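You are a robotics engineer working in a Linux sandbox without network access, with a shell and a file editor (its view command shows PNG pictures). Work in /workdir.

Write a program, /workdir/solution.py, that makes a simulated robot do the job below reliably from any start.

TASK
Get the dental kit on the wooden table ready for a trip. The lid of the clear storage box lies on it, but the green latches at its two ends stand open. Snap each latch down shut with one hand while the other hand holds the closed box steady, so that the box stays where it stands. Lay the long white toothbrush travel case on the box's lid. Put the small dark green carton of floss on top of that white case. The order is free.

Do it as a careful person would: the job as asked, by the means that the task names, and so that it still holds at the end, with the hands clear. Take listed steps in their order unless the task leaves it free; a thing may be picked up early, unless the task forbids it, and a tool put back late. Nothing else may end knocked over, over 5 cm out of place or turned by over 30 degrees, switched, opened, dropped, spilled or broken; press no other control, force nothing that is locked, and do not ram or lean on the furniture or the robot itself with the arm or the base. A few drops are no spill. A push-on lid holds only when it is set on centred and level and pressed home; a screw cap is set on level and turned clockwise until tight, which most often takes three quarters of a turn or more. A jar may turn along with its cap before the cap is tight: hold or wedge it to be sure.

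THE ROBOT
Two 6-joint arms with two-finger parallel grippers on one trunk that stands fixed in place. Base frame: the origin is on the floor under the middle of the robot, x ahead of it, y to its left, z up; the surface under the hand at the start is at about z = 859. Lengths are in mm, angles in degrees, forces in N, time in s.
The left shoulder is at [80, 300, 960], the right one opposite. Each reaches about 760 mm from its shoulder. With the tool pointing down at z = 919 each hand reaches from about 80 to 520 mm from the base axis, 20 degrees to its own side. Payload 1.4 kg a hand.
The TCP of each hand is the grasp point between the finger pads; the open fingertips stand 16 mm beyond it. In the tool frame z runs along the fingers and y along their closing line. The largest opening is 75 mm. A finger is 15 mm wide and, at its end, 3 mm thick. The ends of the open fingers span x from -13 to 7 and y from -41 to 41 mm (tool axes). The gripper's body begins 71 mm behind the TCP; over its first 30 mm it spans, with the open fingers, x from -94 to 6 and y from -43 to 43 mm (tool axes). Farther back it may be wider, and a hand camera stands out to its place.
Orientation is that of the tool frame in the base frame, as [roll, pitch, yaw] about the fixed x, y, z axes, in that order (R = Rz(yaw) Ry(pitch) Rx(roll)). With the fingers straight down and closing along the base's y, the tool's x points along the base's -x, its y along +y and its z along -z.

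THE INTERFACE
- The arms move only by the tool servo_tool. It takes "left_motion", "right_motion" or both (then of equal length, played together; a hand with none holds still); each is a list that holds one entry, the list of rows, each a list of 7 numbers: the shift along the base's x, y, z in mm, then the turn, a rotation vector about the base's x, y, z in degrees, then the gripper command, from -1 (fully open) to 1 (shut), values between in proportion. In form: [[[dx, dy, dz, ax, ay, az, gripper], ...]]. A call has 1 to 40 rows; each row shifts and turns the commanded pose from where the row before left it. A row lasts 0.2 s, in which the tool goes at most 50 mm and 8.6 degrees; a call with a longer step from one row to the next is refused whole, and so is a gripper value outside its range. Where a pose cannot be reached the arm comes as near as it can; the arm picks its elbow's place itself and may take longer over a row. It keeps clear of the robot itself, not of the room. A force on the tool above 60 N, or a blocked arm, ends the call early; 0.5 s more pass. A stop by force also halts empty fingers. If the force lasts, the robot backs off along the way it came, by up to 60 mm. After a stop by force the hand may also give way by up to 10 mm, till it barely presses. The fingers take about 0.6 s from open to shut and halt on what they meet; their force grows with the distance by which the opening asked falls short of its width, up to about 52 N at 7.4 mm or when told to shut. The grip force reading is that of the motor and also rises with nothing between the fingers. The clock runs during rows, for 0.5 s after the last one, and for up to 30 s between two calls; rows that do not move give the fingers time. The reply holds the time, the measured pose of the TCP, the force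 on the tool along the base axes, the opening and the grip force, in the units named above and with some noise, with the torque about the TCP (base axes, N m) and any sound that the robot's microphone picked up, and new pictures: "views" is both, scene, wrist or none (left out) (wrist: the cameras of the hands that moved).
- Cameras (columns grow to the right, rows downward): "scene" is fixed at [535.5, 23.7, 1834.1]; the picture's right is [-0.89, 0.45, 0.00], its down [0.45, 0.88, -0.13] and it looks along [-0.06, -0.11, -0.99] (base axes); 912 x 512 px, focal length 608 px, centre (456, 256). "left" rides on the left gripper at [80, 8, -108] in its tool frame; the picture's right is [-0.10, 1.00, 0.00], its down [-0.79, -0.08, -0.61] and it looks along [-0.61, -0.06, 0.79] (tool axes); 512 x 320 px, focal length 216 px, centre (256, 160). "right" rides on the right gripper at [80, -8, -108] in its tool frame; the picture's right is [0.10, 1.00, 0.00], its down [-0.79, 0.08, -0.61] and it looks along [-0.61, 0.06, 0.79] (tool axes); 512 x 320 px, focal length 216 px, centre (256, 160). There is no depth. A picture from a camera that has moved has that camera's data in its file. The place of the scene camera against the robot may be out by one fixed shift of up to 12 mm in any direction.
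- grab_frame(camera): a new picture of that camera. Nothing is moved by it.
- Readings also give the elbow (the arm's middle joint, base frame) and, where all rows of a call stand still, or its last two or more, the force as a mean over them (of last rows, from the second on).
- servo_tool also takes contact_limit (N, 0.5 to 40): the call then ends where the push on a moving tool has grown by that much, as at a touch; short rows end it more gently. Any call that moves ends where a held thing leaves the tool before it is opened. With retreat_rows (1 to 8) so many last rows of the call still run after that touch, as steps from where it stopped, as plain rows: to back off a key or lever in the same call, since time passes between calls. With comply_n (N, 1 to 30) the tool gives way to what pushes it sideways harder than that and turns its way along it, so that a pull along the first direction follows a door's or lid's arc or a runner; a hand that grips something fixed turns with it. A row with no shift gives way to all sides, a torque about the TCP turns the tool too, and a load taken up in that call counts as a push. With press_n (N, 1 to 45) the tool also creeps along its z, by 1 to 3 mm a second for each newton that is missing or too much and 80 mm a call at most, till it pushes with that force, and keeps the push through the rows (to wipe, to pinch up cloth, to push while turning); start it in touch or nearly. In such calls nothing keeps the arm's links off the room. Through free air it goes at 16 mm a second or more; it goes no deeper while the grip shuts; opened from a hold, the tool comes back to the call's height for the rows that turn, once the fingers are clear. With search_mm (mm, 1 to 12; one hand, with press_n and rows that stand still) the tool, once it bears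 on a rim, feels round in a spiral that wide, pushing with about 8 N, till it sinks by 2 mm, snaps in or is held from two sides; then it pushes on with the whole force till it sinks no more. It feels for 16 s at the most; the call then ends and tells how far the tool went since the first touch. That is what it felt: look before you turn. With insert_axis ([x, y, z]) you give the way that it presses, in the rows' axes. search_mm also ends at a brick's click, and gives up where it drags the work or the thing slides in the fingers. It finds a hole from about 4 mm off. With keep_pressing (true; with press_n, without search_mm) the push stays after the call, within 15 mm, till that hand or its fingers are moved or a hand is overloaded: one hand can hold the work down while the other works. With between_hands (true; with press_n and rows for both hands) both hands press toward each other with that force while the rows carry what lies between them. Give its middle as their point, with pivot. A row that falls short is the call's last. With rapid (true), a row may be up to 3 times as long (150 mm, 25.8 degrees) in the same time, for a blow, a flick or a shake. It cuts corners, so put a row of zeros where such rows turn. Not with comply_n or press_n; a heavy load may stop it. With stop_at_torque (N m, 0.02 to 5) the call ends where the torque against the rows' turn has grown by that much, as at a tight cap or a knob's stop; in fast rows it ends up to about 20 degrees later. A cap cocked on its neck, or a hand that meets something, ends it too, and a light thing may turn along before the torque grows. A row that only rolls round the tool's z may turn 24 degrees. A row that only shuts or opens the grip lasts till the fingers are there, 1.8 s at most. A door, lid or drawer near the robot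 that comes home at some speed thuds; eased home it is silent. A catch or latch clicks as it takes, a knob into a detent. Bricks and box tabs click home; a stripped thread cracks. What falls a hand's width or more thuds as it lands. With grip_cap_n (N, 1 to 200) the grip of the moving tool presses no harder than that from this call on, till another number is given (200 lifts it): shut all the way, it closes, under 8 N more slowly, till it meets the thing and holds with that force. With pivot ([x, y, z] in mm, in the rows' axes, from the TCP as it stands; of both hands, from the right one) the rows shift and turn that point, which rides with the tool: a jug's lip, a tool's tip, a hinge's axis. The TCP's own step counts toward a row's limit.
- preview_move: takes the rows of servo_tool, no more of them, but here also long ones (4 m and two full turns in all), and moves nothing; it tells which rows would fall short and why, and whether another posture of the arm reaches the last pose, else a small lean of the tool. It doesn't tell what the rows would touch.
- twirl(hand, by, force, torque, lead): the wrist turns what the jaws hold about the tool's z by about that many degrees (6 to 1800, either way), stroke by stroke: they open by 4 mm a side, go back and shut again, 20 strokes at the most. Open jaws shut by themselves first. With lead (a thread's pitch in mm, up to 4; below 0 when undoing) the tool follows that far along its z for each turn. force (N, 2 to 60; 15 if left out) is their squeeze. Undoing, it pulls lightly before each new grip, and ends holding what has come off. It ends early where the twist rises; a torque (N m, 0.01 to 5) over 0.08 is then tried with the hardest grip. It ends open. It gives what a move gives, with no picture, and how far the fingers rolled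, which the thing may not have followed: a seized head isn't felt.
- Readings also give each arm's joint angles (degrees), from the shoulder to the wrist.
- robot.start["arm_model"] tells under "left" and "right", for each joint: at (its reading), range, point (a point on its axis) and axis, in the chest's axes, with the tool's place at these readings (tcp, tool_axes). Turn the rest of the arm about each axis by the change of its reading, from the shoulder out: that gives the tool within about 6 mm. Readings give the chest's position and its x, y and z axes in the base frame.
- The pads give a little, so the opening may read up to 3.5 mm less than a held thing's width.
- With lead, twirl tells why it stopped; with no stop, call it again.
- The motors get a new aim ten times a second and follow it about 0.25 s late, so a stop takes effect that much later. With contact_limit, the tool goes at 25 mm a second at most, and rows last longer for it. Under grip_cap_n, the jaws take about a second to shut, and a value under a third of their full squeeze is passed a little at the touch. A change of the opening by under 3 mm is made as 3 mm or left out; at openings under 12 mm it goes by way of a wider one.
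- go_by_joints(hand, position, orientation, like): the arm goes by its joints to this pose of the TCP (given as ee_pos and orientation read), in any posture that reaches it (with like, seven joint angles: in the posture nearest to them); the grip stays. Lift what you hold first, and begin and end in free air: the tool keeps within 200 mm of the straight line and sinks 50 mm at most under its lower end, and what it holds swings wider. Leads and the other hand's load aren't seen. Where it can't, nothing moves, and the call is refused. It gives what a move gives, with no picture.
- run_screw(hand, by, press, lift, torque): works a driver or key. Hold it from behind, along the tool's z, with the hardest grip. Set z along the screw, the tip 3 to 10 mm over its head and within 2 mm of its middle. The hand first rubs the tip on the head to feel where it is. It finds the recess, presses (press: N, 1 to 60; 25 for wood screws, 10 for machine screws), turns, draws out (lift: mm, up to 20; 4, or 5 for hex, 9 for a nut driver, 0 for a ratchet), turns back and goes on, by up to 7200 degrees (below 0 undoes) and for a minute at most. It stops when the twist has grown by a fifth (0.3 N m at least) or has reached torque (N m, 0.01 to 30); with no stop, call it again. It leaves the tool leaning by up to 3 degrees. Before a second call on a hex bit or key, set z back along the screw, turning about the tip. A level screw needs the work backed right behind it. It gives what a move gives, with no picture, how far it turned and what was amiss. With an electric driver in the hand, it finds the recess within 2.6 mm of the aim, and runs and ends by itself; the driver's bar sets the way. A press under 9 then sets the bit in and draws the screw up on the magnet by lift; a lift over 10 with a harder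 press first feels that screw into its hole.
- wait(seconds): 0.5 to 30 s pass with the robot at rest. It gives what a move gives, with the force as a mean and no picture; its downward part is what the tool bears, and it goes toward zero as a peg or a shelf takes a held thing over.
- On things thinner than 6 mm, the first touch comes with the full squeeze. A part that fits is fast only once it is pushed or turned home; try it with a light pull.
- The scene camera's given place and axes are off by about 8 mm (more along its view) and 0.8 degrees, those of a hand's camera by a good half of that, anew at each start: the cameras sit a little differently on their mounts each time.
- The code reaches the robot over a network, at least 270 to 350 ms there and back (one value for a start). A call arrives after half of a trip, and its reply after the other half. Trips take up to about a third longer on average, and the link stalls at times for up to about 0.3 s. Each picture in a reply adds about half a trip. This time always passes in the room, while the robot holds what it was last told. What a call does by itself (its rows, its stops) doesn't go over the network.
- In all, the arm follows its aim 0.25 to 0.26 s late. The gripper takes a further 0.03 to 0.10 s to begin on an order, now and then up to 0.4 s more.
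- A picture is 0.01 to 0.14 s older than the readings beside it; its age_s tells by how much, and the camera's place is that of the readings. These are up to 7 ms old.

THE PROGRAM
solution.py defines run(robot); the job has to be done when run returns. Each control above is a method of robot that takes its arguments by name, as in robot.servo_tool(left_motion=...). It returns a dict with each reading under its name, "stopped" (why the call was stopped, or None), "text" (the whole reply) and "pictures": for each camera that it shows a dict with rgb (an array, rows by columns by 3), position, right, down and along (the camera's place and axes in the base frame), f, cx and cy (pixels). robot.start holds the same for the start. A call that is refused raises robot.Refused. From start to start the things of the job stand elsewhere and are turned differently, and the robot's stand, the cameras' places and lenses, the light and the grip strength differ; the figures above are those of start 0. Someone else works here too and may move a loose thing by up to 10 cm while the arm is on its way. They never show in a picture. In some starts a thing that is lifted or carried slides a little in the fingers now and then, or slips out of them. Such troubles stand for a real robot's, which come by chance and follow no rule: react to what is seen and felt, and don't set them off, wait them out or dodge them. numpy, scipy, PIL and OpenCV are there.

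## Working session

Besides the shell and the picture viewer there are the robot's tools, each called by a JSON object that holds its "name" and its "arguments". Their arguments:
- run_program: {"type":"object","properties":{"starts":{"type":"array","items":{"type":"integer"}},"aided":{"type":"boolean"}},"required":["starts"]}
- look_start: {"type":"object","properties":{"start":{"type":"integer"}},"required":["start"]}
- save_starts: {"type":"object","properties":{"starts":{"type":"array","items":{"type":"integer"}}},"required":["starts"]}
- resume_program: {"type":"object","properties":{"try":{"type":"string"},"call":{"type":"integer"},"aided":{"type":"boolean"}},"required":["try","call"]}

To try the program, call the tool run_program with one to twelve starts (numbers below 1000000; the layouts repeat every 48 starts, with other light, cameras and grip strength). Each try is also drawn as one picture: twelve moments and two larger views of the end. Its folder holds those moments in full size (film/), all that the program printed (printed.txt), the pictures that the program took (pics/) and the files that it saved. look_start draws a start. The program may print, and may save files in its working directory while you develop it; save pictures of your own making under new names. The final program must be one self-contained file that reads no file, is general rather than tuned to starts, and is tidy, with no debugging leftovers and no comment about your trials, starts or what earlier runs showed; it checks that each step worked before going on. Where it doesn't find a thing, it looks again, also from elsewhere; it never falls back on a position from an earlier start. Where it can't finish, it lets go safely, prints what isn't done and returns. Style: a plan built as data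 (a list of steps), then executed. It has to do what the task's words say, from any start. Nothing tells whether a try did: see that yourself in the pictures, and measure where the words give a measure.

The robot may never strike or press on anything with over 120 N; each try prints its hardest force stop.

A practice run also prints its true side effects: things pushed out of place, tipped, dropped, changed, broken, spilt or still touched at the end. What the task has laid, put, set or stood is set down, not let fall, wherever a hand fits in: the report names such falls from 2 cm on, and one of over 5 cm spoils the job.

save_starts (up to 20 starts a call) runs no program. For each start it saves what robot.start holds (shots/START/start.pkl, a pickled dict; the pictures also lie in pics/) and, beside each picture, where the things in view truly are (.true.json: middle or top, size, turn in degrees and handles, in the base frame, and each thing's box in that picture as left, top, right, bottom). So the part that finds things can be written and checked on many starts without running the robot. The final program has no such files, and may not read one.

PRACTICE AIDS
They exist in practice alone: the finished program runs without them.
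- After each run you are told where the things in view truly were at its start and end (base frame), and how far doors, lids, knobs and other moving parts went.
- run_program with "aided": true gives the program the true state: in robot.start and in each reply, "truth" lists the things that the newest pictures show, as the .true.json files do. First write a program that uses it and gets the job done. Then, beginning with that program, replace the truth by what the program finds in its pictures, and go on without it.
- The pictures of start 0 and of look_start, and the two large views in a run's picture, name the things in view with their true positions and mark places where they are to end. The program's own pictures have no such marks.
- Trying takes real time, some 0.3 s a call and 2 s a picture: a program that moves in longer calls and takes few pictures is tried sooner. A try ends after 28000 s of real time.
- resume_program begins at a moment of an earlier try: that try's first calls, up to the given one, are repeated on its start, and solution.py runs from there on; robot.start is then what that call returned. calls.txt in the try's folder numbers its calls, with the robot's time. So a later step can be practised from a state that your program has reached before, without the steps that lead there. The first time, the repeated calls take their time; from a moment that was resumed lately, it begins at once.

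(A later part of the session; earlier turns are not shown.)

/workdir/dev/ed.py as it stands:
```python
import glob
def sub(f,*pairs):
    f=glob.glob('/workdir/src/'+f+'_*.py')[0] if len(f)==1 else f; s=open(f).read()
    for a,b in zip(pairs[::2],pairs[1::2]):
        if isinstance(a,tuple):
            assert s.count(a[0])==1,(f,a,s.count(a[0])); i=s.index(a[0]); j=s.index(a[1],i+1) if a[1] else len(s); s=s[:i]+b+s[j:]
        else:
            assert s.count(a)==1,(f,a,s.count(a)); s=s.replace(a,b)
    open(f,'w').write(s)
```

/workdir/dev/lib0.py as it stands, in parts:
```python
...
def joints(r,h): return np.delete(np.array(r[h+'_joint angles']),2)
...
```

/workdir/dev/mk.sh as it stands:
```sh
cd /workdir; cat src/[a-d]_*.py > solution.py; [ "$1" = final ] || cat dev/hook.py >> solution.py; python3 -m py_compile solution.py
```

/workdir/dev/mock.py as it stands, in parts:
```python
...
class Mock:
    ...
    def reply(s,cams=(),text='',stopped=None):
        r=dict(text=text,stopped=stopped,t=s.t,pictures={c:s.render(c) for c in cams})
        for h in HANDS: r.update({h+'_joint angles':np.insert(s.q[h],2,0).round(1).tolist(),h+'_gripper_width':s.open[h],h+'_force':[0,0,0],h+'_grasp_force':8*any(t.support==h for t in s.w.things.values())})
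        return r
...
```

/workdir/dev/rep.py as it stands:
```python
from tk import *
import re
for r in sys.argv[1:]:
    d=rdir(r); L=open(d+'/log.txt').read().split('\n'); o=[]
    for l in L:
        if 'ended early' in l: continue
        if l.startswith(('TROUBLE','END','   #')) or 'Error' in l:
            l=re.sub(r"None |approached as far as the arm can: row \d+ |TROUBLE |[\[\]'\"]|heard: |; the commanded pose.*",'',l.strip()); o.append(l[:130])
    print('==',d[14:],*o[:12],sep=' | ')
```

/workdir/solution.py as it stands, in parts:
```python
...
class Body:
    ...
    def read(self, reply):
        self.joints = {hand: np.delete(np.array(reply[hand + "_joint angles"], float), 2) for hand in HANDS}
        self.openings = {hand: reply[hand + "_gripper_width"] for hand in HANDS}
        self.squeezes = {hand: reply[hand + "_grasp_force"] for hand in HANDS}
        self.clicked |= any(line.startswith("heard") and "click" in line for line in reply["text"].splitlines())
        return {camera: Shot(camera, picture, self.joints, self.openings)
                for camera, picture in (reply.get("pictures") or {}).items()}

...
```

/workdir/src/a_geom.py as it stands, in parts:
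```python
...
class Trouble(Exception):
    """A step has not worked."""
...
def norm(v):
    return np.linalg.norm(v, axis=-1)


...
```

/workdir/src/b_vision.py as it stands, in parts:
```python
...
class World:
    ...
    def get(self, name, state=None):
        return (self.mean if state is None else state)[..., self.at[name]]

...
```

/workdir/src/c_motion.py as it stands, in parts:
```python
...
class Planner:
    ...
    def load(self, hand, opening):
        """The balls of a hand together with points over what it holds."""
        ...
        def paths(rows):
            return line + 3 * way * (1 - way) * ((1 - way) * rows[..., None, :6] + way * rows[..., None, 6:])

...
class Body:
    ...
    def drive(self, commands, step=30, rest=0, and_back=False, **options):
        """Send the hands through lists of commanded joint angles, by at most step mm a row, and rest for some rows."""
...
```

```bash
cd /workdir && sed -n '/put (.floss/,$p' runs/069_start171/log.txt | grep -v 'find #' | cut -c1-170 | head -60; cd dev; python3 - <<'E'
import pickle
D,MV,S=pickle.load(open('/workdir/runs/069_start171/dbg.pkl','rb'))
for n,kw,r in MV:
    if 88<=n<=101: print(n,r['left_gripper_width'],r['left_grasp_force'],r['stopped'],[k for k in kw])
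E
```

```text
put ('floss', 'case') #79 cpu 27
   plan ('left', 'floss', 'case', 0) 29 [-34.2   0.    0.   -0.1   0.   -0.7 177.1]
   plan ('left', 'floss', 'case', 1) 27 [-41.5   0.    0.   -0.2   0.    0.3  37.8]
   plan ('left', 'floss', 'case', 2) 34 [  35.3    0.     0.    -0.3    0.    -0.8 -135. ]
   plan ('left', 'floss', 'case', 3) 92 [ 35.1   0.2  16.4   2.3   0.  -11.2 120.4]
   fingers 48.3 48.6 0.0
   25 observe #83 left [['floss']] [-1.8  2.4 -2.6] lo 70/64/0 lo 70/64/0 lo 80/67/3 ca 62/82/3 ca 62/82/3 ca 62/82/3 ca 62/82/3 ca 62/82/3 fl 100/67/2 fl 100/66/0 fl!52/
   go left #85 err [-0.1 -0.4  1.8] F [ 2.7 -1.5 -1.3]
   26 observe #86 left [['floss']] [ 0.6 -0.7  1.1] bo 64/55/2 bo 66/55/2 bo 66/55/2 bo 64/55/2 bo 64/55/2 lo 79/73/1 fl 98/64/1 fl 100/62/0 fl!48/52/1 fl!48/40/1 
   go left #89 err [ 1.9  0.1 -1.9] F [-2.8  1.   1. ]
   27 observe #90 left [['floss']] [0.1 1.1 0.2] bo 64/67/1 bo 64/67/1 bo 62/67/1 bo 64/67/1 bo 64/67/1 lo 100/88/1 fl 91/66/1 fl 91/64/0 fl!52/51/0 fl!52/36/1 
   fingers 37.6 37.7 0.0
   fingers 30.0 29.6 0.7
   fingers 36.6 36.7 0.0
   fingers 29.0 29.2 3.2
   width 29.2 3.2 #94
   go left #95 err [ 0.2  1.5 -0.1] F [ 4.1 -0.1 -1.4]
   go left #96 err [-1.1  1.1  1. ] F [ 0.3  0.4 -3.4]
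   width 29.2 2.3 #96
   #97 stopped in row 1 (left hand): the held thing left the tool; the commanded pose is now the measured one ['stopped in row 1 (left hand): the held thing left the tool
TROUBLE a move ended early (stopped in row 1 (left hand): the held thing left the tool; the commanded pose is now the measured one) #97
make_safe () #97 cpu 39
   go left #101 err [ 5.4 -1.5  5.5] F [-2.6 -1.2  3.6]
release ('left', 'floss', 'table') #101 cpu 39
   fingers 51.2 51.0 0.0
   go left #103 err [0.3 0.3 1.2] F [ 1.5  1.9 -2.5]
put ('floss', 'case') #104 cpu 40
search ('floss', 'case') #104 cpu 40
   28 observe #105 scene [{'tester', 'floss', 'case', 'box', 'lozenges'}]  bo 98/66/0 bo 98/65/0 lo 96/90/0 lo 96/90/0 fl 98/84/0 fl 98/84/0 ca 91/97/0 ca 93/97/0 te 77/7
   plan ('left', 'floss', 'case', 0) 29 [ -33.8    0.     0.    -0.1    0.    -0.8 -183.9]
   plan ('left', 'floss', 'case', 1) 27 [-41.    0.    0.   -0.1   0.    0.5  37.7]
   plan ('left', 'floss', 'case', 2) 33 [  35.1    0.     0.    -0.     0.    -3.1 -134.5]
   plan ('left', 'floss', 'case', 3) 92 [ 35.3   0.4  16.7   1.7   0.  -10.8 120.7]
   29 observe #108 left [['floss']] [-0.4  0.4 -0.8] lo 80/67/1 ca!57/80/1 ca!57/80/1 ca!57/80/1 ca!38/81/1 ca!57/80/1 fl 100/65/1 fl 100/64/0 fl!55/55/2 fl!41/46/2 
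   go left #111 err [ 1.1 -1.2 -1. ] F [-2.3  1.3  0.3]
   30 observe #112 left [['floss']] [ 0.3 -0.7  0.2] bo 72/51/1 lo 78/72/1 fl 96/61/1 fl 96/60/0 fl!48/50/0 fl!50/38/1 
   go left #115 err [ 0.4 -0.1  1.4] F [ 2.4 -2.8 -0.4]
   31 observe #116 left [['floss']] [0.2 0.2 0.1] bo 66/71/1 bo 66/71/1 bo 68/72/1 bo 66/71/1 bo 66/72/1 lo 100/82/1 fl 91/63/1 fl 89/62/1 fl!48/50/0 fl!50/36/2 
   fingers 37.7 38.1 0.1
   fingers 30.4 30.3 0.1
   fingers 37.3 37.1 0.1
   fingers 29.4 29.2 2.0
   width 29.2 2.0 #120
   go left #121 err [ 0.2 -0.2 -1.5] F [ 0.8  0.7 -3.2]
   go left #122 err [-0.1  0.3 -1.1] F [ 0.5  0.6 -1.9]
   width 29.6 1.6 #122
   32 observe #123 scene [['case']]  bo 98/67/0 lo 96/91/0 te 79/74/0 ca 91/97/0 ca 98/97/0 
   width 29.6 1.5 #124
   33 observe #125 left [['floss']] [-1.2 -1.9  0.4] ca 68/74/0 ca 68/74/0 ca 68/73/0 ca 68/73/0 ca 68/73/0 te 71/67/2 te 71/67/2 te 71/67/2 te 71/67/2 te 71/67/2 fl 69/5
   go left #127 err [-0.6  0.   0.6] F [ 0.7  0.2 -2.1]
   34 observe #128 left [['floss']] [ 1.1  1.8 -0.7] ca!42/50/1 ca!42/50/1 ca!37/51/1 ca!44/50/1 ca!47/50/1 te 63/68/0 te 63/68/0 te 63/68/0 te 63/68/0 te 63/68/0 fl 100/
   width 29.2 1.3 #128
   go left #129 err [ 0.5 -1.3  2. ] F [ 5.4 -3.   1.3]
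   width 29.6 2.0 #129
release ('left', 'floss', 'case') #129 cpu 54
   fingers 51.6 51.3 0.2
   go left #131 err [-0.1 -0.9 -1.6] F [ 1.6 -1.3 -1. ]
search ('floss', 'case') #131 cpu 54
   35 observe #133 scene [{'tester', 'floss', 'case', 'box', 'lozenges'}]  bo 96/67/0 bo 98/65/0 lo 96/89/0 lo 96/90/0 fl 88/76/0 fl 88/76/0 ca 90/96/0 ca 100/96/0 te 77/
withdraw () #133 cpu 54
88 48.6 0.1 None ['left_motion']
89 48.6 0.1 None ['left_motion']
90 48.6 0.1 None ['left_motion', 'views']
91 37.7 0.0 None ['left_motion']
92 29.6 0.7 None ['left_motion']
93 36.7 0.0 None ['left_motion']
94 29.2 3.2 None ['left_motion']
95 29.2 2.9 None ['left_motion']
96 29.2 2.3 None ['left_motion']
97 29.2 2.9 stopped in row 1 (left hand): the held thing left the tool; the commanded pose is now the measured one ['left_motion', 'views']
98 29.2 3.0 None ['hand', 'position', 'like', 'orientation']
99 29.2 2.8 None ['left_motion', 'right_motion']
100 29.2 2.7 None ['left_motion']
101 29.2 2.9 None ['left_motion']
```

```bash
cd /workdir/dev && python3 - <<'E'
from ed import sub
sub('d','self.world.get(*args)[0] > 35','self.world.get(*args)[0] > 60')
sub('c','def drive(self, commands, step=30, rest=0, and_back=False, **options):','def drive(self, commands, step=30, rest=0, and_back=False, patience=3, **options):',
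'''                self.adrift.update(paths)
                raise Trouble(''','''                self.adrift.update(paths)
                if patience and "left the tool" in reply["text"] and all(map(self.holds, paths)):
                    # A light hold may seem lost for a moment: go on from here.
                    ahead = {hand: path[norm(path - self.joints[hand]).argmin():] for hand, path in paths.items()}
                    return self.drive(ahead, step, rest, patience=patience - 1, **options)
                raise Trouble(''')
E
cd .. && sh dev/mk.sh && cd dev && python3 - <<'E'
import pickle,glob
for d in sorted(glob.glob('/workdir/runs/06[0-39]_start*')):
    try: D,MV,S=pickle.load(open(d+'/dbg.pkl','rb'))
    except Exception: continue
    for n,kw,r in MV:
        if r['stopped'] and 'left the tool' in r['stopped']:
            h='left' if 'left hand' in r['stopped'] else 'right'
            print(d[14:],n,h,r[h+'_gripper_width'],r[h+'_grasp_force'],[k for k in kw])
E
```

```text
063_start158 112 left 27.2 0.0 ['left_motion']
063_start160 95 left 40.5 0.0 ['left_motion']
063_start160 202 left 25.5 0.0 ['left_motion']
069_start160 74 right 20.5 0.0 ['right_motion']
069_start163 74 right 31.5 0.1 ['right_motion']
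069_start167 101 left 28.0 2.4 ['left_motion']
069_start171 97 left 29.2 2.9 ['left_motion', 'views']
```

{"name": "run_program", "arguments": {"starts": [170,171,174,175,176,177,178,179,192,193,194,195], "aided": true}}

```text
start 170: the program ran to its end; ended at 281 s after 110 calls; force stops 0; side effects: none; picture: runs/070_start170/film.png
truly, at the start (base frame, mm): clear storage box middle [546.0, 24.0, 892.0], turned 97.0 degrees; clear box front latch middle [687.0, 36.0, 939.0], turned to 90.0 degrees (shut 0.0, open 90.0); clear box back latch middle [406.0, 2.0, 939.0], turned to 90.0 degrees (shut 0.0, open 90.0); toothbrush travel case middle [459.0, -179.0, 873.0], turned 129.0 degrees; clear box lid middle [546.0, 24.0, 933.0], turned 97.0 degrees; mint floss pack middle [627.0, 249.0, 867.0], turned -115.0 degrees; throat lozenges pack middle [631.0, 168.0, 879.0], turned 176.0 degrees; floss picks box middle [506.0, 19.0, 876.0], turned 97.0 degrees; whitening strips box middle [613.0, 47.0, 876.0], turned 97.0 degrees; toothbrush middle [537.0, -7.0, 900.0], turned 97.0 degrees; guest towel middle [627.0, -493.0, 858.0], its own corners [[383.0, -318.0, 858.0], [355.0, -608.0, 860.0], [855.0, -659.0, 858.0], [882.0, -369.0, 859.0]], 100% lying open; cotton scarf middle [704.0, 553.0, 858.0], its own corners [[469.0, 825.0, 858.0], [439.0, 330.0, 859.0], [937.0, 286.0, 858.0], [967.0, 781.0, 858.0]], 100% lying open; rechargeable battery middle [796.0, 102.0, 868.0], turned -98.0 degrees
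truly, at the end (base frame, mm): clear storage box middle [545.0, 25.0, 892.0], turned 97.0 degrees; clear box front latch middle [678.0, 36.0, 920.0], turned to -0.0 degrees (shut 0.0, open 90.0); clear box back latch middle [414.0, 4.0, 920.0], turned to -0.0 degrees (shut 0.0, open 90.0); toothbrush travel case middle [543.0, 23.0, 955.0], turned 99.0 degrees; clear box lid middle [545.0, 25.0, 933.0], turned 97.0 degrees; mint floss pack middle [542.0, 25.0, 981.0], turned -151.0 degrees; guest towel middle [627.0, -493.0, 858.0], its own corners [[383.0, -318.0, 858.0], [355.0, -608.0, 860.0], [855.0, -659.0, 858.0], [882.0, -369.0, 859.0]], 100% lying open
truly, parts that move: clear box front latch turns from 0 (shut) to 90 (open) degrees: 90 at the start, -0 to 90 on the way, -0 at the end; clear box back latch turns from 0 (shut) to 90 (open) degrees: 90 at the start, -0 to 90 on the way, -0 at the end; battery tester button slides from 0 (shut) to 2 (open) mm: -0 at the start, -0 to -0 on the way, -0 at the end

start 171: the program ran to its end; ended at 302 s after 120 calls; force stops 0; side effects: none; picture: runs/070_start171/film.png
truly, at the start (base frame, mm): clear storage box middle [489.0, -58.0, 885.0], turned 157.0 degrees; clear box front latch middle [548.0, 71.0, 932.0], turned to 90.0 degrees (shut 0.0, open 90.0); clear box back latch middle [438.0, -190.0, 932.0], turned to 90.0 degrees (shut 0.0, open 90.0); toothbrush travel case middle [527.0, -285.0, 867.0], turned 69.0 degrees; clear box lid middle [489.0, -58.0, 926.0], turned 157.0 degrees; mint floss pack middle [415.0, 193.0, 860.0], turned -168.0 degrees; throat lozenges pack middle [546.0, 184.0, 872.0], turned 177.0 degrees; floss picks box middle [473.0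, -94.0, 869.0], turned 157.0 degrees; toothbrush middle [512.0, -80.0, 893.0], turned 157.0 degrees; whitening strips box middle [502.0, 13.0, 869.0], turned 157.0 degrees; cotton scarf middle [674.0, 489.0, 851.0], its own corners [[432.0, 754.0, 851.0], [415.0, 258.0, 853.0], [914.0, 228.0, 851.0], [930.0, 724.0, 851.0]], 100% lying open; guest towel middle [625.0, -560.0, 851.0], its own corners [[376.0, -391.0, 851.0], [356.0, -681.0, 854.0], [857.0, -719.0, 851.0], [876.0, -428.0, 852.0]], 100% lying open; battery tester button middle [771.0, -279.0, 870.0], slid to -0.0 (shut 0.0, open 2.0); battery tester middle [789.0, -268.0, 861.0], turned -101.0 degrees; rechargeable battery middle [770.0, -114.0, 861.0], turned -89.0 degrees; rechargeable battery middle [772.0, -83.0, 861.0], turned -93.0 degrees
truly, at the end (base frame, mm): clear storage box middle [489.0, -57.0, 885.0], turned 157.0 degrees; clear box front latch middle [545.0, 63.0, 914.0], turned to -0.0 degrees (shut 0.0, open 90.0); clear box back latch middle [442.0, -182.0, 914.0], turned to -0.0 degrees (shut 0.0, open 90.0); toothbrush travel case middle [484.0, -57.0, 948.0], turned 150.0 degrees; clear box lid middle [489.0, -57.0, 926.0], turned 157.0 degrees; mint floss pack middle [487.0, -59.0, 975.0], turned 97.0 degrees; throat lozenges pack middle [546.0, 184.0, 872.0], turned 177.0 degrees; floss picks box middle [473.0, -94.0, 869.0], turned 157.0 degrees; guest towel middle [625.0, -560.0, 851.0], its own corners [[376.0, -391.0, 851.0], [356.0, -681.0, 854.0], [857.0, -719.0, 851.0], [876.0, -428.0, 852.0]], 100% lying open; toothbrush middle [512.0, -80.0, 893.0], turned 157.0 degrees
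truly, parts that move: clear box front latch turns from 0 (shut) to 90 (open) degrees: 90 at the start, -0 to 90 on the way, -0 at the end; clear box back latch turns from 0 (shut) to 90 (open) degrees: 90 at the start, -0 to 90 on the way, -0 at the end; battery tester button slides from 0 (shut) to 2 (open) mm: -0 at the start, -0 to -0 on the way, -0 at the end

start 174: the program ran to its end; ended at 326 s after 130 calls; force stops 0; side effects: none; picture: runs/070_start174/film.png
truly, at the start (base frame, mm): clear storage box middle [490.0, 71.0, 900.0], turned -129.0 degrees; clear box front latch middle [382.0, 163.0, 947.0], turned to 90.0 degrees (shut 0.0, open 90.0); clear box back latch middle [603.0, -13.0, 947.0], turned to 90.0 degrees (shut 0.0, open 90.0); toothbrush travel case middle [601.0, -187.0, 881.0], turned -117.0 degrees; clear box lid middle [490.0, 71.0, 940.0], turned -129.0 degrees; mint floss pack middle [507.0, 263.0, 874.0], turned 146.0 degrees; whitening strips box middle [426.0, 103.0, 884.0], turned -129.0 degrees; toothbrush middle [518.0, 87.0, 907.0], turned -129.0 degrees; floss picks box middle [521.0, 46.0, 884.0], turned -129.0 degrees; guest towel middle [618.0, -470.0, 865.0], its own corners [[367.0, -303.0, 865.0], [350.0, -594.0, 868.0], [851.0, -628.0, 865.0], [868.0, -337.0, 866.0]], 100% lying open; throat lozenges pack middle [698.0, 266.0, 886.0], turned 178.0 degrees; battery tester button middle [762.0, -189.0, 885.0], slid to -0.0 (shut 0.0, open 2.0); cotton scarf middle [659.0, 578.0, 865.0], its own corners [[415.0, 842.0, 865.0], [402.0, 346.0, 867.0], [901.0, 319.0, 865.0], [914.0, 815.0, 866.0]], 100% lying open; battery tester middle [779.0, -177.0, 876.0], turned -100.0 degrees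; rechargeable battery middle [766.0, 131.0, 875.0], turned -96.0 degrees; rechargeable battery middle [765.0, 100.0, 875.0], turned -92.0 degrees
truly, at the end (base frame, mm): clear storage box middle [492.0, 71.0, 900.0], turned -129.0 degrees; clear box front latch middle [391.0, 158.0, 928.0], turned to -0.0 degrees (shut 0.0, open 90.0); clear box back latch middle [598.0, -9.0, 928.0], turned to -0.0 degrees (shut 0.0, open 90.0); toothbrush travel case middle [491.0, 71.0, 963.0], turned -96.0 degrees; clear box lid middle [492.0, 71.0, 940.0], turned -129.0 degrees; mint floss pack middle [489.0, 71.0, 989.0], turned 171.0 degrees; whitening strips box middle [428.0, 103.0, 884.0], turned -129.0 degrees; guest towel middle [618.0, -470.0, 865.0], its own corners [[367.0, -303.0, 865.0], [350.0, -594.0, 868.0], [851.0, -628.0, 865.0], [868.0, -337.0, 866.0]], 100% lying open; toothbrush middle [520.0, 87.0, 907.0], turned -129.0 degrees
truly, parts that move: clear box front latch turns from 0 (shut) to 90 (open) degrees: 90 at the start, 0 to 90 on the way, -0 at the end; clear box back latch turns from 0 (shut) to 90 (open) degrees: 90 at the start, -0 to 90 on the way, -0 at the end; battery tester button slides from 0 (shut) to 2 (open) mm: -0 at the start, -0 to -0 on the way, -0 at the end

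start 175: the program ran to its end; ended at 314 s after 117 calls; force stops 0; side effects: none; picture: runs/070_start175/film.png
truly, at the start (base frame, mm): clear storage box middle [496.0, 56.0, 900.0], turned -150.0 degrees; clear box front latch middle [428.0, 180.0, 947.0], turned to 90.0 degrees (shut 0.0, open 90.0); clear box back latch middle [572.0, -64.0, 947.0], turned to 90.0 degrees (shut 0.0, open 90.0); toothbrush travel case middle [466.0, -208.0, 882.0], turned -104.0 degrees; clear box lid middle [496.0, 56.0, 941.0], turned -150.0 degrees; mint floss pack middle [426.0, 284.0, 874.0], turned 91.0 degrees; throat lozenges pack middle [480.0, 281.0, 884.0], turned -176.0 degrees; whitening strips box middle [447.0, 109.0, 884.0], turned -150.0 degrees; guest towel middle [636.0, -448.0, 865.0], its own corners [[369.0, -310.0, 866.0], [384.0, -601.0, 868.0], [885.0, -580.0, 866.0], [871.0, -288.0, 866.0]], 100% lying open; toothbrush middle [528.0, 61.0, 907.0], turned -150.0 degrees; floss picks box middle [516.0, 21.0, 884.0], turned -150.0 degrees; battery tester button middle [749.0, -153.0, 885.0], slid to -0.0 (shut 0.0, open 2.0); cotton scarf middle [561.0, 598.0, 865.0], its own corners [[290.0, 834.0, 866.0], [332.0, 339.0, 867.0], [830.0, 367.0, 866.0], [789.0, 862.0, 866.0]], 100% lying open; battery tester middle [765.0, -139.0, 876.0], turned -94.0 degrees; rechargeable battery middle [718.0, 165.0, 876.0], turned -90.0 degrees; rechargeable battery middle [720.0, 135.0, 876.0], turned -86.0 degrees
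truly, at the end (base frame, mm): clear storage box middle [497.0, 55.0, 900.0], turned -150.0 degrees; clear box front latch middle [435.0, 173.0, 928.0], turned to -0.0 degrees (shut 0.0, open 90.0); clear box back latch middle [568.0, -58.0, 928.0], turned to -0.0 degrees (shut 0.0, open 90.0); toothbrush travel case middle [494.0, 56.0, 963.0], turned -2.0 degrees; clear box lid middle [497.0, 55.0, 941.0], turned -150.0 degrees; mint floss pack middle [495.0, 58.0, 989.0], turned 92.0 degrees; throat lozenges pack middle [480.0, 281.0, 884.0], turned -176.0 degrees; whitening strips box middle [449.0, 108.0, 884.0], turned -150.0 degrees; cotton scarf middle [561.0, 598.0, 865.0], its own corners [[290.0, 834.0, 866.0], [332.0, 339.0, 867.0], [830.0, 367.0, 866.0], [789.0, 862.0, 866.0]], 100% lying open; guest towel middle [636.0, -448.0, 865.0], its own corners [[369.0, -310.0, 866.0], [384.0, -601.0, 868.0], [885.0, -580.0, 866.0], [871.0, -288.0, 866.0]], 100% lying open
truly, parts that move: clear box front latch turns from 0 (shut) to 90 (open) degrees: 90 at the start, -0 to 90 on the way, -0 at the end; clear box back latch turns from 0 (shut) to 90 (open) degrees: 90 at the start, -0 to 90 on the way, -0 at the end; battery tester button slides from 0 (shut) to 2 (open) mm: -0 at the start, -0 to -0 on the way, -0 at the end

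start 176: the program ran to its end; ended at 279 s after 112 calls; force stops 0; side effects: none; picture: runs/070_start176/film.png
truly, at the start (base frame, mm): clear storage box middle [553.0, 77.0, 900.0], turned 164.0 degrees; clear box front latch middle [597.0, 212.0, 947.0], turned to 90.0 degrees (shut 0.0, open 90.0); clear box back latch middle [518.0, -60.0, 947.0], turned to 90.0 degrees (shut 0.0, open 90.0); toothbrush travel case middle [573.0, -218.0, 881.0], turned -132.0 degrees; clear box lid middle [553.0, 77.0, 941.0], turned 164.0 degrees; mint floss pack middle [508.0, 306.0, 875.0], turned -16.0 degrees; whitening strips box middle [558.0, 148.0, 884.0], turned 164.0 degrees; guest towel middle [608.0, -476.0, 866.0], its own corners [[362.0, -302.0, 866.0], [337.0, -592.0, 868.0], [836.0, -641.0, 866.0], [862.0, -350.0, 867.0]], 100% lying open; floss picks box middle [542.0, 39.0, 884.0], turned 164.0 degrees; toothbrush middle [579.0, 57.0, 908.0], turned 164.0 degrees; throat lozenges pack middle [700.0, 258.0, 887.0], turned 176.0 degrees; cotton scarf middle [679.0, 571.0, 865.0], its own corners [[443.0, 842.0, 866.0], [415.0, 346.0, 867.0], [913.0, 305.0, 866.0], [941.0, 801.0, 866.0]], 100% lying open; rechargeable battery middle [774.0, 121.0, 876.0], turned -98.0 degrees; rechargeable battery middle [772.0, 90.0, 876.0], turned -94.0 degrees; rechargeable battery middle [769.0, 59.0, 876.0], turned -90.0 degrees; battery dish middle [768.0, 43.0, 874.0], turned -94.0 degrees
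truly, at the end (base frame, mm): clear storage box middle [552.0, 76.0, 900.0], turned 164.0 degrees; clear box front latch middle [594.0, 202.0, 928.0], turned to -0.0 degrees (shut 0.0, open 90.0); clear box back latch middle [520.0, -54.0, 928.0], turned to -0.0 degrees (shut 0.0, open 90.0); toothbrush travel case middle [553.0, 63.0, 962.0], turned -28.0 degrees; clear box lid middle [552.0, 76.0, 941.0], turned 164.0 degrees; mint floss pack middle [552.0, 66.0, 988.0], turned 18.0 degrees; guest towel middle [608.0, -476.0, 866.0], its own corners [[362.0, -302.0, 866.0], [337.0, -592.0, 868.0], [836.0, -641.0, 866.0], [862.0, -350.0, 867.0]], 100% lying open; whitening strips box middle [557.0, 147.0, 884.0], turned 164.0 degrees
truly, parts that move: clear box front latch turns from 0 (shut) to 90 (open) degrees: 90 at the start, -0 to 90 on the way, -0 at the end; clear box back latch turns from 0 (shut) to 90 (open) degrees: 90 at the start, -0 to 90 on the way, -0 at the end; battery tester button slides from 0 (shut) to 2 (open) mm: -0 at the start, -0 to -0 on the way, -0 at the end

start 177: the program ran to its end; ended at 301 s after 119 calls; force stops 0; side effects: none; picture: runs/070_start177/film.png
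truly, at the start (base frame, mm): clear storage box middle [527.0, 61.0, 886.0], turned 125.0 degrees; clear box front latch middle [646.0, 138.0, 933.0], turned to 90.0 degrees (shut 0.0, open 90.0); clear box back latch middle [415.0, -25.0, 933.0], turned to 90.0 degrees (shut 0.0, open 90.0); toothbrush travel case middle [636.0, -190.0, 867.0], turned 57.0 degrees; clear box lid middle [527.0, 61.0, 927.0], turned 125.0 degrees; mint floss pack middle [424.0, 244.0, 861.0], turned -111.0 degrees; throat lozenges pack middle [596.0, 250.0, 870.0], turned 178.0 degrees; whitening strips box middle [576.0, 113.0, 870.0], turned 125.0 degrees; floss picks box middle [495.0, 38.0, 870.0], turned 125.0 degrees; toothbrush middle [535.0, 29.0, 894.0], turned 125.0 degrees; guest towel middle [650.0, -491.0, 852.0], its own corners [[397.0, -326.0, 852.0], [383.0, -617.0, 854.0], [884.0, -647.0, 852.0], [899.0, -355.0, 853.0]], 100% lying open; cotton scarf middle [680.0, 558.0, 852.0], its own corners [[434.0, 819.0, 852.0], [426.0, 323.0, 853.0], [925.0, 301.0, 852.0], [933.0, 797.0, 852.0]], 100% lying open; battery tester button middle [791.0, -208.0, 871.0], slid to -0.0 (shut 0.0, open 2.0); battery tester middle [808.0, -196.0, 862.0], turned -100.0 degrees; rechargeable battery middle [792.0, 112.0, 862.0], turned -96.0 degrees
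truly, at the end (base frame, mm): clear storage box middle [526.0, 61.0, 886.0], turned 125.0 degrees; clear box front latch middle [638.0, 134.0, 914.0], turned to -0.0 degrees (shut 0.0, open 90.0); clear box back latch middle [421.0, -20.0, 914.0], turned to -0.0 degrees (shut 0.0, open 90.0); toothbrush travel case middle [523.0, 53.0, 949.0], turned 125.0 degrees; clear box lid middle [526.0, 61.0, 927.0], turned 125.0 degrees; mint floss pack middle [525.0, 54.0, 975.0], turned -149.0 degrees; throat lozenges pack middle [596.0, 250.0, 870.0], turned 178.0 degrees; guest towel middle [650.0, -491.0, 852.0], its own corners [[397.0, -326.0, 852.0], [383.0, -617.0, 854.0], [884.0, -647.0, 852.0], [899.0, -355.0, 853.0]], 100% lying open
truly, parts that move: clear box front latch turns from 0 (shut) to 90 (open) degrees: 90 at the start, -0 to 90 on the way, -0 at the end; clear box back latch turns from 0 (shut) to 90 (open) degrees: 90 at the start, -0 to 90 on the way, -0 at the end; battery tester button slides from 0 (shut) to 2 (open) mm: -0 at the start, -0 to -0 on the way, -0 at the end

start 178: the program ran to its end; ended at 299 s after 120 calls; force stops 0; side effects: none; picture: runs/070_start178/film.png
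truly, at the start (base frame, mm): clear storage box middle [554.0, 22.0, 892.0], turned -176.0 degrees; clear box front latch middle [547.0, 164.0, 939.0], turned to 90.0 degrees (shut 0.0, open 90.0); clear box back latch middle [570.0, -119.0, 939.0], turned to 90.0 degrees (shut 0.0, open 90.0); toothbrush travel case middle [576.0, -184.0, 873.0], turned -74.0 degrees; clear box lid middle [554.0, 22.0, 932.0], turned -176.0 degrees; mint floss pack middle [461.0, 262.0, 866.0], turned 70.0 degrees; throat lozenges pack middle [643.0, 281.0, 877.0], turned -173.0 degrees; whitening strips box middle [533.0, 91.0, 876.0], turned -176.0 degrees; floss picks box middle [557.0, -18.0, 876.0], turned -176.0 degrees; toothbrush middle [584.0, 13.0, 899.0], turned -176.0 degrees; guest towel middle [771.0, -389.0, 857.0], its own corners [[497.0, -265.0, 857.0], [526.0, -555.0, 860.0], [1026.0, -508.0, 857.0], [997.0, -218.0, 858.0]], 100% lying open; rechargeable battery middle [821.0, 228.0, 867.0], turned -87.0 degrees; cotton scarf middle [643.0, 652.0, 857.0], its own corners [[360.0, 873.0, 857.0], [427.0, 381.0, 859.0], [923.0, 435.0, 857.0], [856.0, 927.0, 858.0]], 100% lying open; rechargeable battery middle [825.0, 197.0, 867.0], turned -83.0 degrees
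truly, at the end (base frame, mm): clear storage box middle [554.0, 22.0, 892.0], turned -176.0 degrees; clear box front latch middle [549.0, 155.0, 920.0], turned to -0.0 degrees (shut 0.0, open 90.0); clear box back latch middle [570.0, -110.0, 920.0], turned to -0.0 degrees (shut 0.0, open 90.0); toothbrush travel case middle [549.0, 26.0, 955.0], turned -19.0 degrees; clear box lid middle [554.0, 22.0, 932.0], turned -176.0 degrees; mint floss pack middle [549.0, 27.0, 981.0], turned -68.0 degrees; throat lozenges pack middle [643.0, 281.0, 877.0], turned -173.0 degrees; whitening strips box middle [534.0, 91.0, 876.0], turned -176.0 degrees
truly, parts that move: clear box front latch turns from 0 (shut) to 90 (open) degrees: 90 at the start, -0 to 90 on the way, -0 at the end; clear box back latch turns from 0 (shut) to 90 (open) degrees: 90 at the start, -0 to 90 on the way, -0 at the end; battery tester button slides from 0 (shut) to 2 (open) mm: -0 at the start, -0 to -0 on the way, -0 at the end

start 179: the program ran to its end; ended at 311 s after 116 calls; force stops 0; side effects: none; picture: runs/070_start179/film.png
truly, at the start (base frame, mm): clear storage box middle [483.0, 90.0, 890.0], turned -99.0 degrees; clear box front latch middle [344.0, 118.0, 937.0], turned to 90.0 degrees (shut 0.0, open 90.0); clear box back latch middle [623.0, 72.0, 937.0], turned to 90.0 degrees (shut 0.0, open 90.0); toothbrush travel case middle [497.0, -179.0, 871.0], turned -157.0 degrees; clear box lid middle [483.0, 90.0, 931.0], turned -99.0 degrees; mint floss pack middle [384.0, 228.0, 865.0], turned 87.0 degrees; throat lozenges pack middle [476.0, 276.0, 875.0], turned -178.0 degrees; toothbrush middle [499.0, 118.0, 898.0], turned -99.0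 degrees; whitening strips box middle [411.0, 87.0, 874.0], turned -99.0 degrees; floss picks box middle [522.0, 83.0, 874.0], turned -99.0 degrees; guest towel middle [596.0, -459.0, 856.0], its own corners [[334.0, -311.0, 856.0], [338.0, -603.0, 859.0], [840.0, -600.0, 856.0], [836.0, -308.0, 857.0]], 100% lying open; cotton scarf middle [559.0, 589.0, 856.0], its own corners [[296.0, 834.0, 856.0], [320.0, 338.0, 858.0], [820.0, 349.0, 856.0], [796.0, 845.0, 856.0]], 100% lying open; rechargeable battery middle [700.0, 151.0, 866.0], turned -92.0 degrees; battery tester button middle [719.0, -168.0, 875.0], slid to -0.0 (shut 0.0, open 2.0); rechargeable battery middle [701.0, 120.0, 866.0], turned -88.0 degrees; battery tester middle [736.0, -155.0, 866.0], turned -96.0 degrees
truly, at the end (base frame, mm): clear storage box middle [481.0, 89.0, 890.0], turned -100.0 degrees; clear box front latch middle [351.0, 116.0, 919.0], turned to -0.0 degrees (shut 0.0, open 90.0); clear box back latch middle [613.0, 72.0, 919.0], turned to -0.0 degrees (shut 0.0, open 90.0); toothbrush travel case middle [478.0, 90.0, 953.0], turned -88.0 degrees; clear box lid middle [481.0, 89.0, 931.0], turned -100.0 degrees; mint floss pack middle [478.0, 90.0, 978.0], turned -178.0 degrees; throat lozenges pack middle [476.0, 276.0, 875.0], turned -178.0 degrees; whitening strips box middle [409.0, 87.0, 874.0], turned -100.0 degrees; guest towel middle [596.0, -459.0, 856.0], its own corners [[334.0, -311.0, 856.0], [338.0, -603.0, 859.0], [840.0, -600.0, 856.0], [836.0, -308.0, 857.0]], 100% lying open; cotton scarf middle [559.0, 589.0, 856.0], its own corners [[296.0, 834.0, 856.0], [320.0, 338.0, 858.0], [820.0, 349.0, 856.0], [796.0, 845.0, 856.0]], 100% lying open; toothbrush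 middle [497.0, 118.0, 898.0], turned -100.0 degrees; floss picks box middle [520.0, 83.0, 874.0], turned -100.0 degrees
truly, parts that move: clear box front latch turns from 0 (shut) to 90 (open) degrees: 90 at the start, -0 to 90 on the way, -0 at the end; clear box back latch turns from 0 (shut) to 90 (open) degrees: 90 at the start, -0 to 90 on the way, -0 at the end; battery tester button slides from 0 (shut) to 2 (open) mm: -0 at the start, -0 to -0 on the way, -0 at the end

start 192: the program ran to its end; ended at 285 s after 112 calls; force stops 0; side effects: none; picture: runs/070_start192/film.png
truly, at the start (base frame, mm): clear storage box middle [530.0, -64.0, 894.0], turned -166.0 degrees; clear box front latch middle [501.0, 75.0, 941.0], turned to 90.0 degrees (shut 0.0, open 90.0); clear box back latch middle [568.0, -200.0, 941.0], turned to 90.0 degrees (shut 0.0, open 90.0); toothbrush travel case middle [553.0, -347.0, 875.0], turned 84.0 degrees; clear box lid middle [530.0, -64.0, 935.0], turned -166.0 degrees; mint floss pack middle [471.0, 200.0, 868.0], turned -138.0 degrees; floss picks box middle [539.0, -103.0, 878.0], turned -166.0 degrees; toothbrush middle [562.0, -69.0, 901.0], turned -166.0 degrees; throat lozenges pack middle [620.0, 112.0, 878.0], turned 173.0 degrees; whitening strips box middle [499.0, 0.0, 878.0], turned -166.0 degrees; guest towel middle [588.0, -559.0, 859.0], its own corners [[351.0, -373.0, 860.0], [311.0, -662.0, 862.0], [808.0, -734.0, 860.0], [848.0, -445.0, 860.0]], 100% lying open; battery tester button middle [753.0, -289.0, 879.0], slid to -0.0 (shut 0.0, open 2.0); cotton scarf middle [708.0, 484.0, 859.0], its own corners [[485.0, 765.0, 860.0], [434.0, 271.0, 861.0], [929.0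, 207.0, 860.0], [980.0, 701.0, 860.0]], 100% lying open; battery tester middle [771.0, -279.0, 870.0], turned -105.0 degrees; rechargeable battery middle [763.0, -125.0, 870.0], turned -93.0 degrees; rechargeable battery middle [767.0, -94.0, 870.0], turned -97.0 degrees
truly, at the end (base frame, mm): clear storage box middle [530.0, -64.0, 894.0], turned -167.0 degrees; clear box front latch middle [504.0, 67.0, 922.0], turned to -0.0 degrees (shut 0.0, open 90.0); clear box back latch middle [566.0, -192.0, 922.0], turned to -0.0 degrees (shut 0.0, open 90.0); toothbrush travel case middle [520.0, -64.0, 956.0], turned 178.0 degrees; clear box lid middle [530.0, -64.0, 935.0], turned -167.0 degrees; mint floss pack middle [519.0, -64.0, 981.0], turned 114.0 degrees; guest towel middle [588.0, -559.0, 859.0], its own corners [[351.0, -373.0, 860.0], [311.0, -662.0, 862.0], [808.0, -734.0, 860.0], [848.0, -445.0, 860.0]], 100% lying open; floss picks box middle [539.0, -103.0, 878.0], turned -167.0 degrees
truly, parts that move: clear box front latch turns from 0 (shut) to 90 (open) degrees: 90 at the start, -0 to 90 on the way, -0 at the end; clear box back latch turns from 0 (shut) to 90 (open) degrees: 90 at the start, -0 to 90 on the way, -0 at the end; battery tester button slides from 0 (shut) to 2 (open) mm: -0 at the start, -0 to -0 on the way, -0 at the end

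start 193: the program ran to its end; ended at 321 s after 123 calls; force stops 0; side effects: none; picture: runs/070_start193/film.png
truly, at the start (base frame, mm): clear storage box middle [603.0, 62.0, 893.0], turned -175.0 degrees; clear box front latch middle [596.0, 203.0, 940.0], turned to 90.0 degrees (shut 0.0, open 90.0); clear box back latch middle [621.0, -79.0, 940.0], turned to 90.0 degrees (shut 0.0, open 90.0); toothbrush travel case middle [713.0, -183.0, 874.0], turned -14.0 degrees; clear box lid middle [603.0, 62.0, 934.0], turned -175.0 degrees; mint floss pack middle [448.0, 179.0, 867.0], turned -176.0 degrees; whitening strips box middle [582.0, 130.0, 877.0], turned -175.0 degrees; throat lozenges pack middle [654.0, 277.0, 879.0], turned -175.0 degrees; guest towel middle [699.0, -460.0, 859.0], its own corners [[429.0, -327.0, 859.0], [450.0, -618.0, 861.0], [951.0, -587.0, 859.0], [930.0, -296.0, 860.0]], 100% lying open; toothbrush middle [634.0, 53.0, 901.0], turned -175.0 degrees; floss picks box middle [607.0, 22.0, 877.0], turned -175.0 degrees; cotton scarf middle [604.0, 585.0, 858.0], its own corners [[328.0, 815.0, 859.0], [379.0, 321.0, 860.0], [877.0, 359.0, 859.0], [826.0, 853.0, 859.0]], 100% lying open; rechargeable battery middle [769.0, 155.0, 869.0], turned -89.0 degrees; rechargeable battery middle [771.0, 124.0, 869.0], turned -85.0 degrees; battery tester button middle [806.0, -162.0, 878.0], slid to -0.0 (shut 0.0, open 2.0); rechargeable battery middle [774.0, 93.0, 869.0], turned -81.0 degrees
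truly, at the end (base frame, mm): clear storage box middle [604.0, 61.0, 893.0], turned -175.0 degrees; clear box front latch middle [597.0, 194.0, 921.0], turned to -0.0 degrees (shut 0.0, open 90.0); clear box back latch middle [620.0, -71.0, 921.0], turned to -0.0 degrees (shut 0.0, open 90.0); toothbrush travel case middle [592.0, 60.0, 955.0], turned -4.0 degrees; clear box lid middle [604.0, 61.0, 934.0], turned -175.0 degrees; mint floss pack middle [595.0, 62.0, 981.0], turned 132.0 degrees; cotton scarf middle [604.0, 585.0, 858.0], its own corners [[328.0, 815.0, 859.0], [379.0, 321.0, 860.0], [877.0, 359.0, 859.0], [826.0, 853.0, 859.0]], 100% lying open; throat lozenges pack middle [654.0, 277.0, 879.0], turned -175.0 degrees
truly, parts that move: clear box front latch turns from 0 (shut) to 90 (open) degrees: 90 at the start, -0 to 90 on the way, -0 at the end; clear box back latch turns from 0 (shut) to 90 (open) degrees: 90 at the start, -0 to 90 on the way, -0 at the end; battery tester button slides from 0 (shut) to 2 (open) mm: -0 at the start, -0 to -0 on the way, -0 at the end

start 194: the program ran to its end; ended at 345 s after 136 calls; force stops 0; side effects: none; picture: runs/070_start194/film.png
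truly, at the start (base frame, mm): clear storage box middle [549.0, 41.0, 905.0], turned 175.0 degrees; clear box front latch middle [565.0, 182.0, 952.0], turned to 90.0 degrees (shut 0.0, open 90.0); clear box back latch middle [542.0, -100.0, 952.0], turned to 90.0 degrees (shut 0.0, open 90.0); toothbrush travel case middle [627.0, -166.0, 887.0], turned -108.0 degrees; clear box lid middle [549.0, 41.0, 946.0], turned 175.0 degrees; mint floss pack middle [486.0, 274.0, 879.0], turned 0.0 degrees; whitening strips box middle [540.0, 112.0, 889.0], turned 175.0 degrees; throat lozenges pack middle [648.0, 264.0, 891.0], turned 179.0 degrees; toothbrush middle [578.0, 27.0, 912.0], turned 175.0 degrees; floss picks box middle [546.0, 1.0, 889.0], turned 175.0 degrees; guest towel middle [632.0, -474.0, 870.0], its own corners [[378.0, -313.0, 871.0], [367.0, -604.0, 873.0], [868.0, -627.0, 871.0], [879.0, -335.0, 871.0]], 100% lying open; cotton scarf middle [649.0, 575.0, 870.0], its own corners [[399.0, 833.0, 871.0], [397.0, 336.0, 871.0], [897.0, 321.0, 871.0], [898.0, 818.0, 871.0]], 100% lying open; rechargeable battery middle [767.0, 130.0, 881.0], turned -95.0 degrees; rechargeable battery middle [766.0, 99.0, 881.0], turned -91.0 degrees; rechargeable battery middle [765.0, 68.0, 881.0], turned -87.0 degrees; battery dish middle [765.0, 52.0, 879.0], turned -91.0 degrees
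truly, at the end (base frame, mm): clear storage box middle [550.0, 41.0, 905.0], turned 175.0 degrees; clear box front latch middle [566.0, 173.0, 933.0], turned to -0.0 degrees (shut 0.0, open 90.0); clear box back latch middle [545.0, -92.0, 933.0], turned to -0.0 degrees (shut 0.0, open 90.0); toothbrush travel case middle [548.0, 41.0, 968.0], turned -22.0 degrees; clear box lid middle [550.0, 41.0, 946.0], turned 175.0 degrees; mint floss pack middle [545.0, 42.0, 994.0], turned -67.0 degrees; guest towel middle [632.0, -474.0, 870.0], its own corners [[378.0, -313.0, 871.0], [367.0, -604.0, 873.0], [868.0, -627.0, 871.0], [879.0, -335.0, 871.0]], 100% lying open; whitening strips box middle [541.0, 112.0, 889.0], turned 175.0 degrees; throat lozenges pack middle [648.0, 264.0, 891.0], turned 179.0 degrees
truly, parts that move: clear box front latch turns from 0 (shut) to 90 (open) degrees: 90 at the start, -0 to 90 on the way, -0 at the end; clear box back latch turns from 0 (shut) to 90 (open) degrees: 90 at the start, -0 to 90 on the way, -0 at the end; battery tester button slides from 0 (shut) to 2 (open) mm: -0 at the start, -0 to -0 on the way, -0 at the end

start 195: the program ran to its end; ended at 291 s after 114 calls; force stops 0; side effects: none; picture: runs/070_start195/film.png
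truly, at the start (base frame, mm): clear storage box middle [566.0, 60.0, 896.0], turned 139.0 degrees; clear box front latch middle [663.0, 164.0, 943.0], turned to 90.0 degrees (shut 0.0, open 90.0); clear box back latch middle [477.0, -50.0, 943.0], turned to 90.0 degrees (shut 0.0, open 90.0); toothbrush travel case middle [469.0, -220.0, 878.0], turned -133.0 degrees; clear box lid middle [566.0, 60.0, 937.0], turned 139.0 degrees; mint floss pack middle [501.0, 273.0, 870.0], turned -23.0 degrees; throat lozenges pack middle [601.0, 239.0, 882.0], turned 175.0 degrees; whitening strips box middle [601.0, 123.0, 880.0], turned 139.0 degrees; floss picks box middle [540.0, 30.0, 880.0], turned 139.0 degrees; guest towel middle [628.0, -505.0, 861.0], its own corners [[385.0, -327.0, 862.0], [355.0, -617.0, 864.0], [854.0, -673.0, 862.0], [884.0, -383.0, 862.0]], 100% lying open; toothbrush middle [581.0, 31.0, 903.0], turned 139.0 degrees; battery tester button middle [784.0, -230.0, 881.0], slid to -0.0 (shut 0.0, open 2.0); cotton scarf middle [715.0, 541.0, 861.0], its own corners [[483.0, 815.0, 862.0], [448.0, 319.0, 863.0], [945.0, 271.0, 862.0], [980.0, 766.0, 862.0]], 100% lying open; battery tester middle [802.0, -219.0, 872.0], turned -103.0 degrees
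truly, at the end (base frame, mm): clear storage box middle [568.0, 60.0, 896.0], turned 139.0 degrees; clear box front latch middle [659.0, 158.0, 924.0], turned to -0.0 degrees (shut 0.0, open 90.0); clear box back latch middle [486.0, -44.0, 924.0], turned to -0.0 degrees (shut 0.0, open 90.0); toothbrush travel case middle [562.0, 54.0, 959.0], turned -45.0 degrees; clear box lid middle [568.0, 60.0, 937.0], turned 139.0 degrees; mint floss pack middle [564.0, 52.0, 986.0], turned 9.0 degrees; throat lozenges pack middle [601.0, 239.0, 882.0], turned 175.0 degrees; guest towel middle [628.0, -505.0, 861.0], its own corners [[385.0, -327.0, 862.0], [355.0, -617.0, 864.0], [854.0, -673.0, 862.0], [884.0, -383.0, 862.0]], 100% lying open
truly, parts that move: clear box front latch turns from 0 (shut) to 90 (open) degrees: 90 at the start, -0 to 90 on the way, -0 at the end; clear box back latch turns from 0 (shut) to 90 (open) degrees: 90 at the start, -0 to 90 on the way, -0 at the end; battery tester button slides from 0 (shut) to 2 (open) mm: -0 at the start, -0 to -0 on the way, -0 at the end
```

```bash
cd /workdir/dev && python3 rep.py 070:170 070:171 070:174 070:175 070:176 070:177 070:178 070:179 070:192 070:193 070:194 070:195; cat ../runs/070_*/printed.txt; cd ..; sh dev/mk.sh final; wc solution.py; python3 -m pyflakes solution.py 2>&1 | head; grep -n -i -E 'truth|debug|pickle|open\(|trial|start [0-9]|print\(|runs?\b.*show' solution.py; python3 - <<'E'
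import ast,re
s=open('/workdir/solution.py').read(); t=ast.parse(s)
names=set()
for n in ast.walk(t):
    if isinstance(n,(ast.FunctionDef,ast.ClassDef)): names.add(n.name)
    if isinstance(n,ast.Name) and isinstance(n.ctx,ast.Store): names.add(n.id)
    if isinstance(n,ast.Attribute) and isinstance(n.ctx,ast.Store): names.add(n.attr)
    if isinstance(n,ast.alias): names.add(n.asname or n.name)
    if isinstance(n,ast.arg): names.add(n.arg)
print('used once:',[n for n in names if len(re.findall(r'\b'+re.escape(n)+r'\b',s))<2])
# unused args / locals per function
for f in ast.walk(t):
    if isinstance(f,ast.FunctionDef):
        loads={n.id for n in ast.walk(f) if isinstance(n,ast.Name) and isinstance(n.ctx,ast.Load)}
        st={n.id for n in ast.walk(f) if isinstance(n,ast.Name) and isinstance(n.ctx,ast.Store)}|{a.arg for a in f.args.args}
        u=st-loads-{'_','self'}
        if u: print(f.name,u)
print('max line',max(map(len,s.split('\n'))),[i+1 for i,l in enumerate(s.split('\n')) if len(l)>124])
E
```

```text
== | 070_start170 | #31 click | #51 click | END #110 cpu 50
== | 070_start171 | #31 click | #50 click | END #120 cpu 61
== | 070_start174 | #33 click | #55 click | the case does not stay in one place #74 | END #130 cpu 61
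== | 070_start175 | #32 click | #53 click | END #117 cpu 61
== | 070_start176 | #34 click | #55 click | END #112 cpu 46
== | 070_start177 | #33 click | #56 click | END #119 cpu 48
== | 070_start178 | #31 click | #53 click | END #120 cpu 54
== | 070_start179 | #32 click | #58 click | END #116 cpu 50
== | 070_start192 | #32 click | #53 click | END #112 cpu 49
== | 070_start193 | #32 click | #55 click | END #123 cpu 61
== | 070_start194 | #31 click | #51 click | the case does not stay in one place #73 | END #136 cpu 70
== | 070_start195 | #32 click | #53 click | END #114 cpu 49
 1464  9539 79670 solution.py
python3.13: No module named pyflakes
1464:            print(f"Not done: {goal} ({trouble})")
used once: []
clear_view {'size'}
max line 128 [595, 1007]
```

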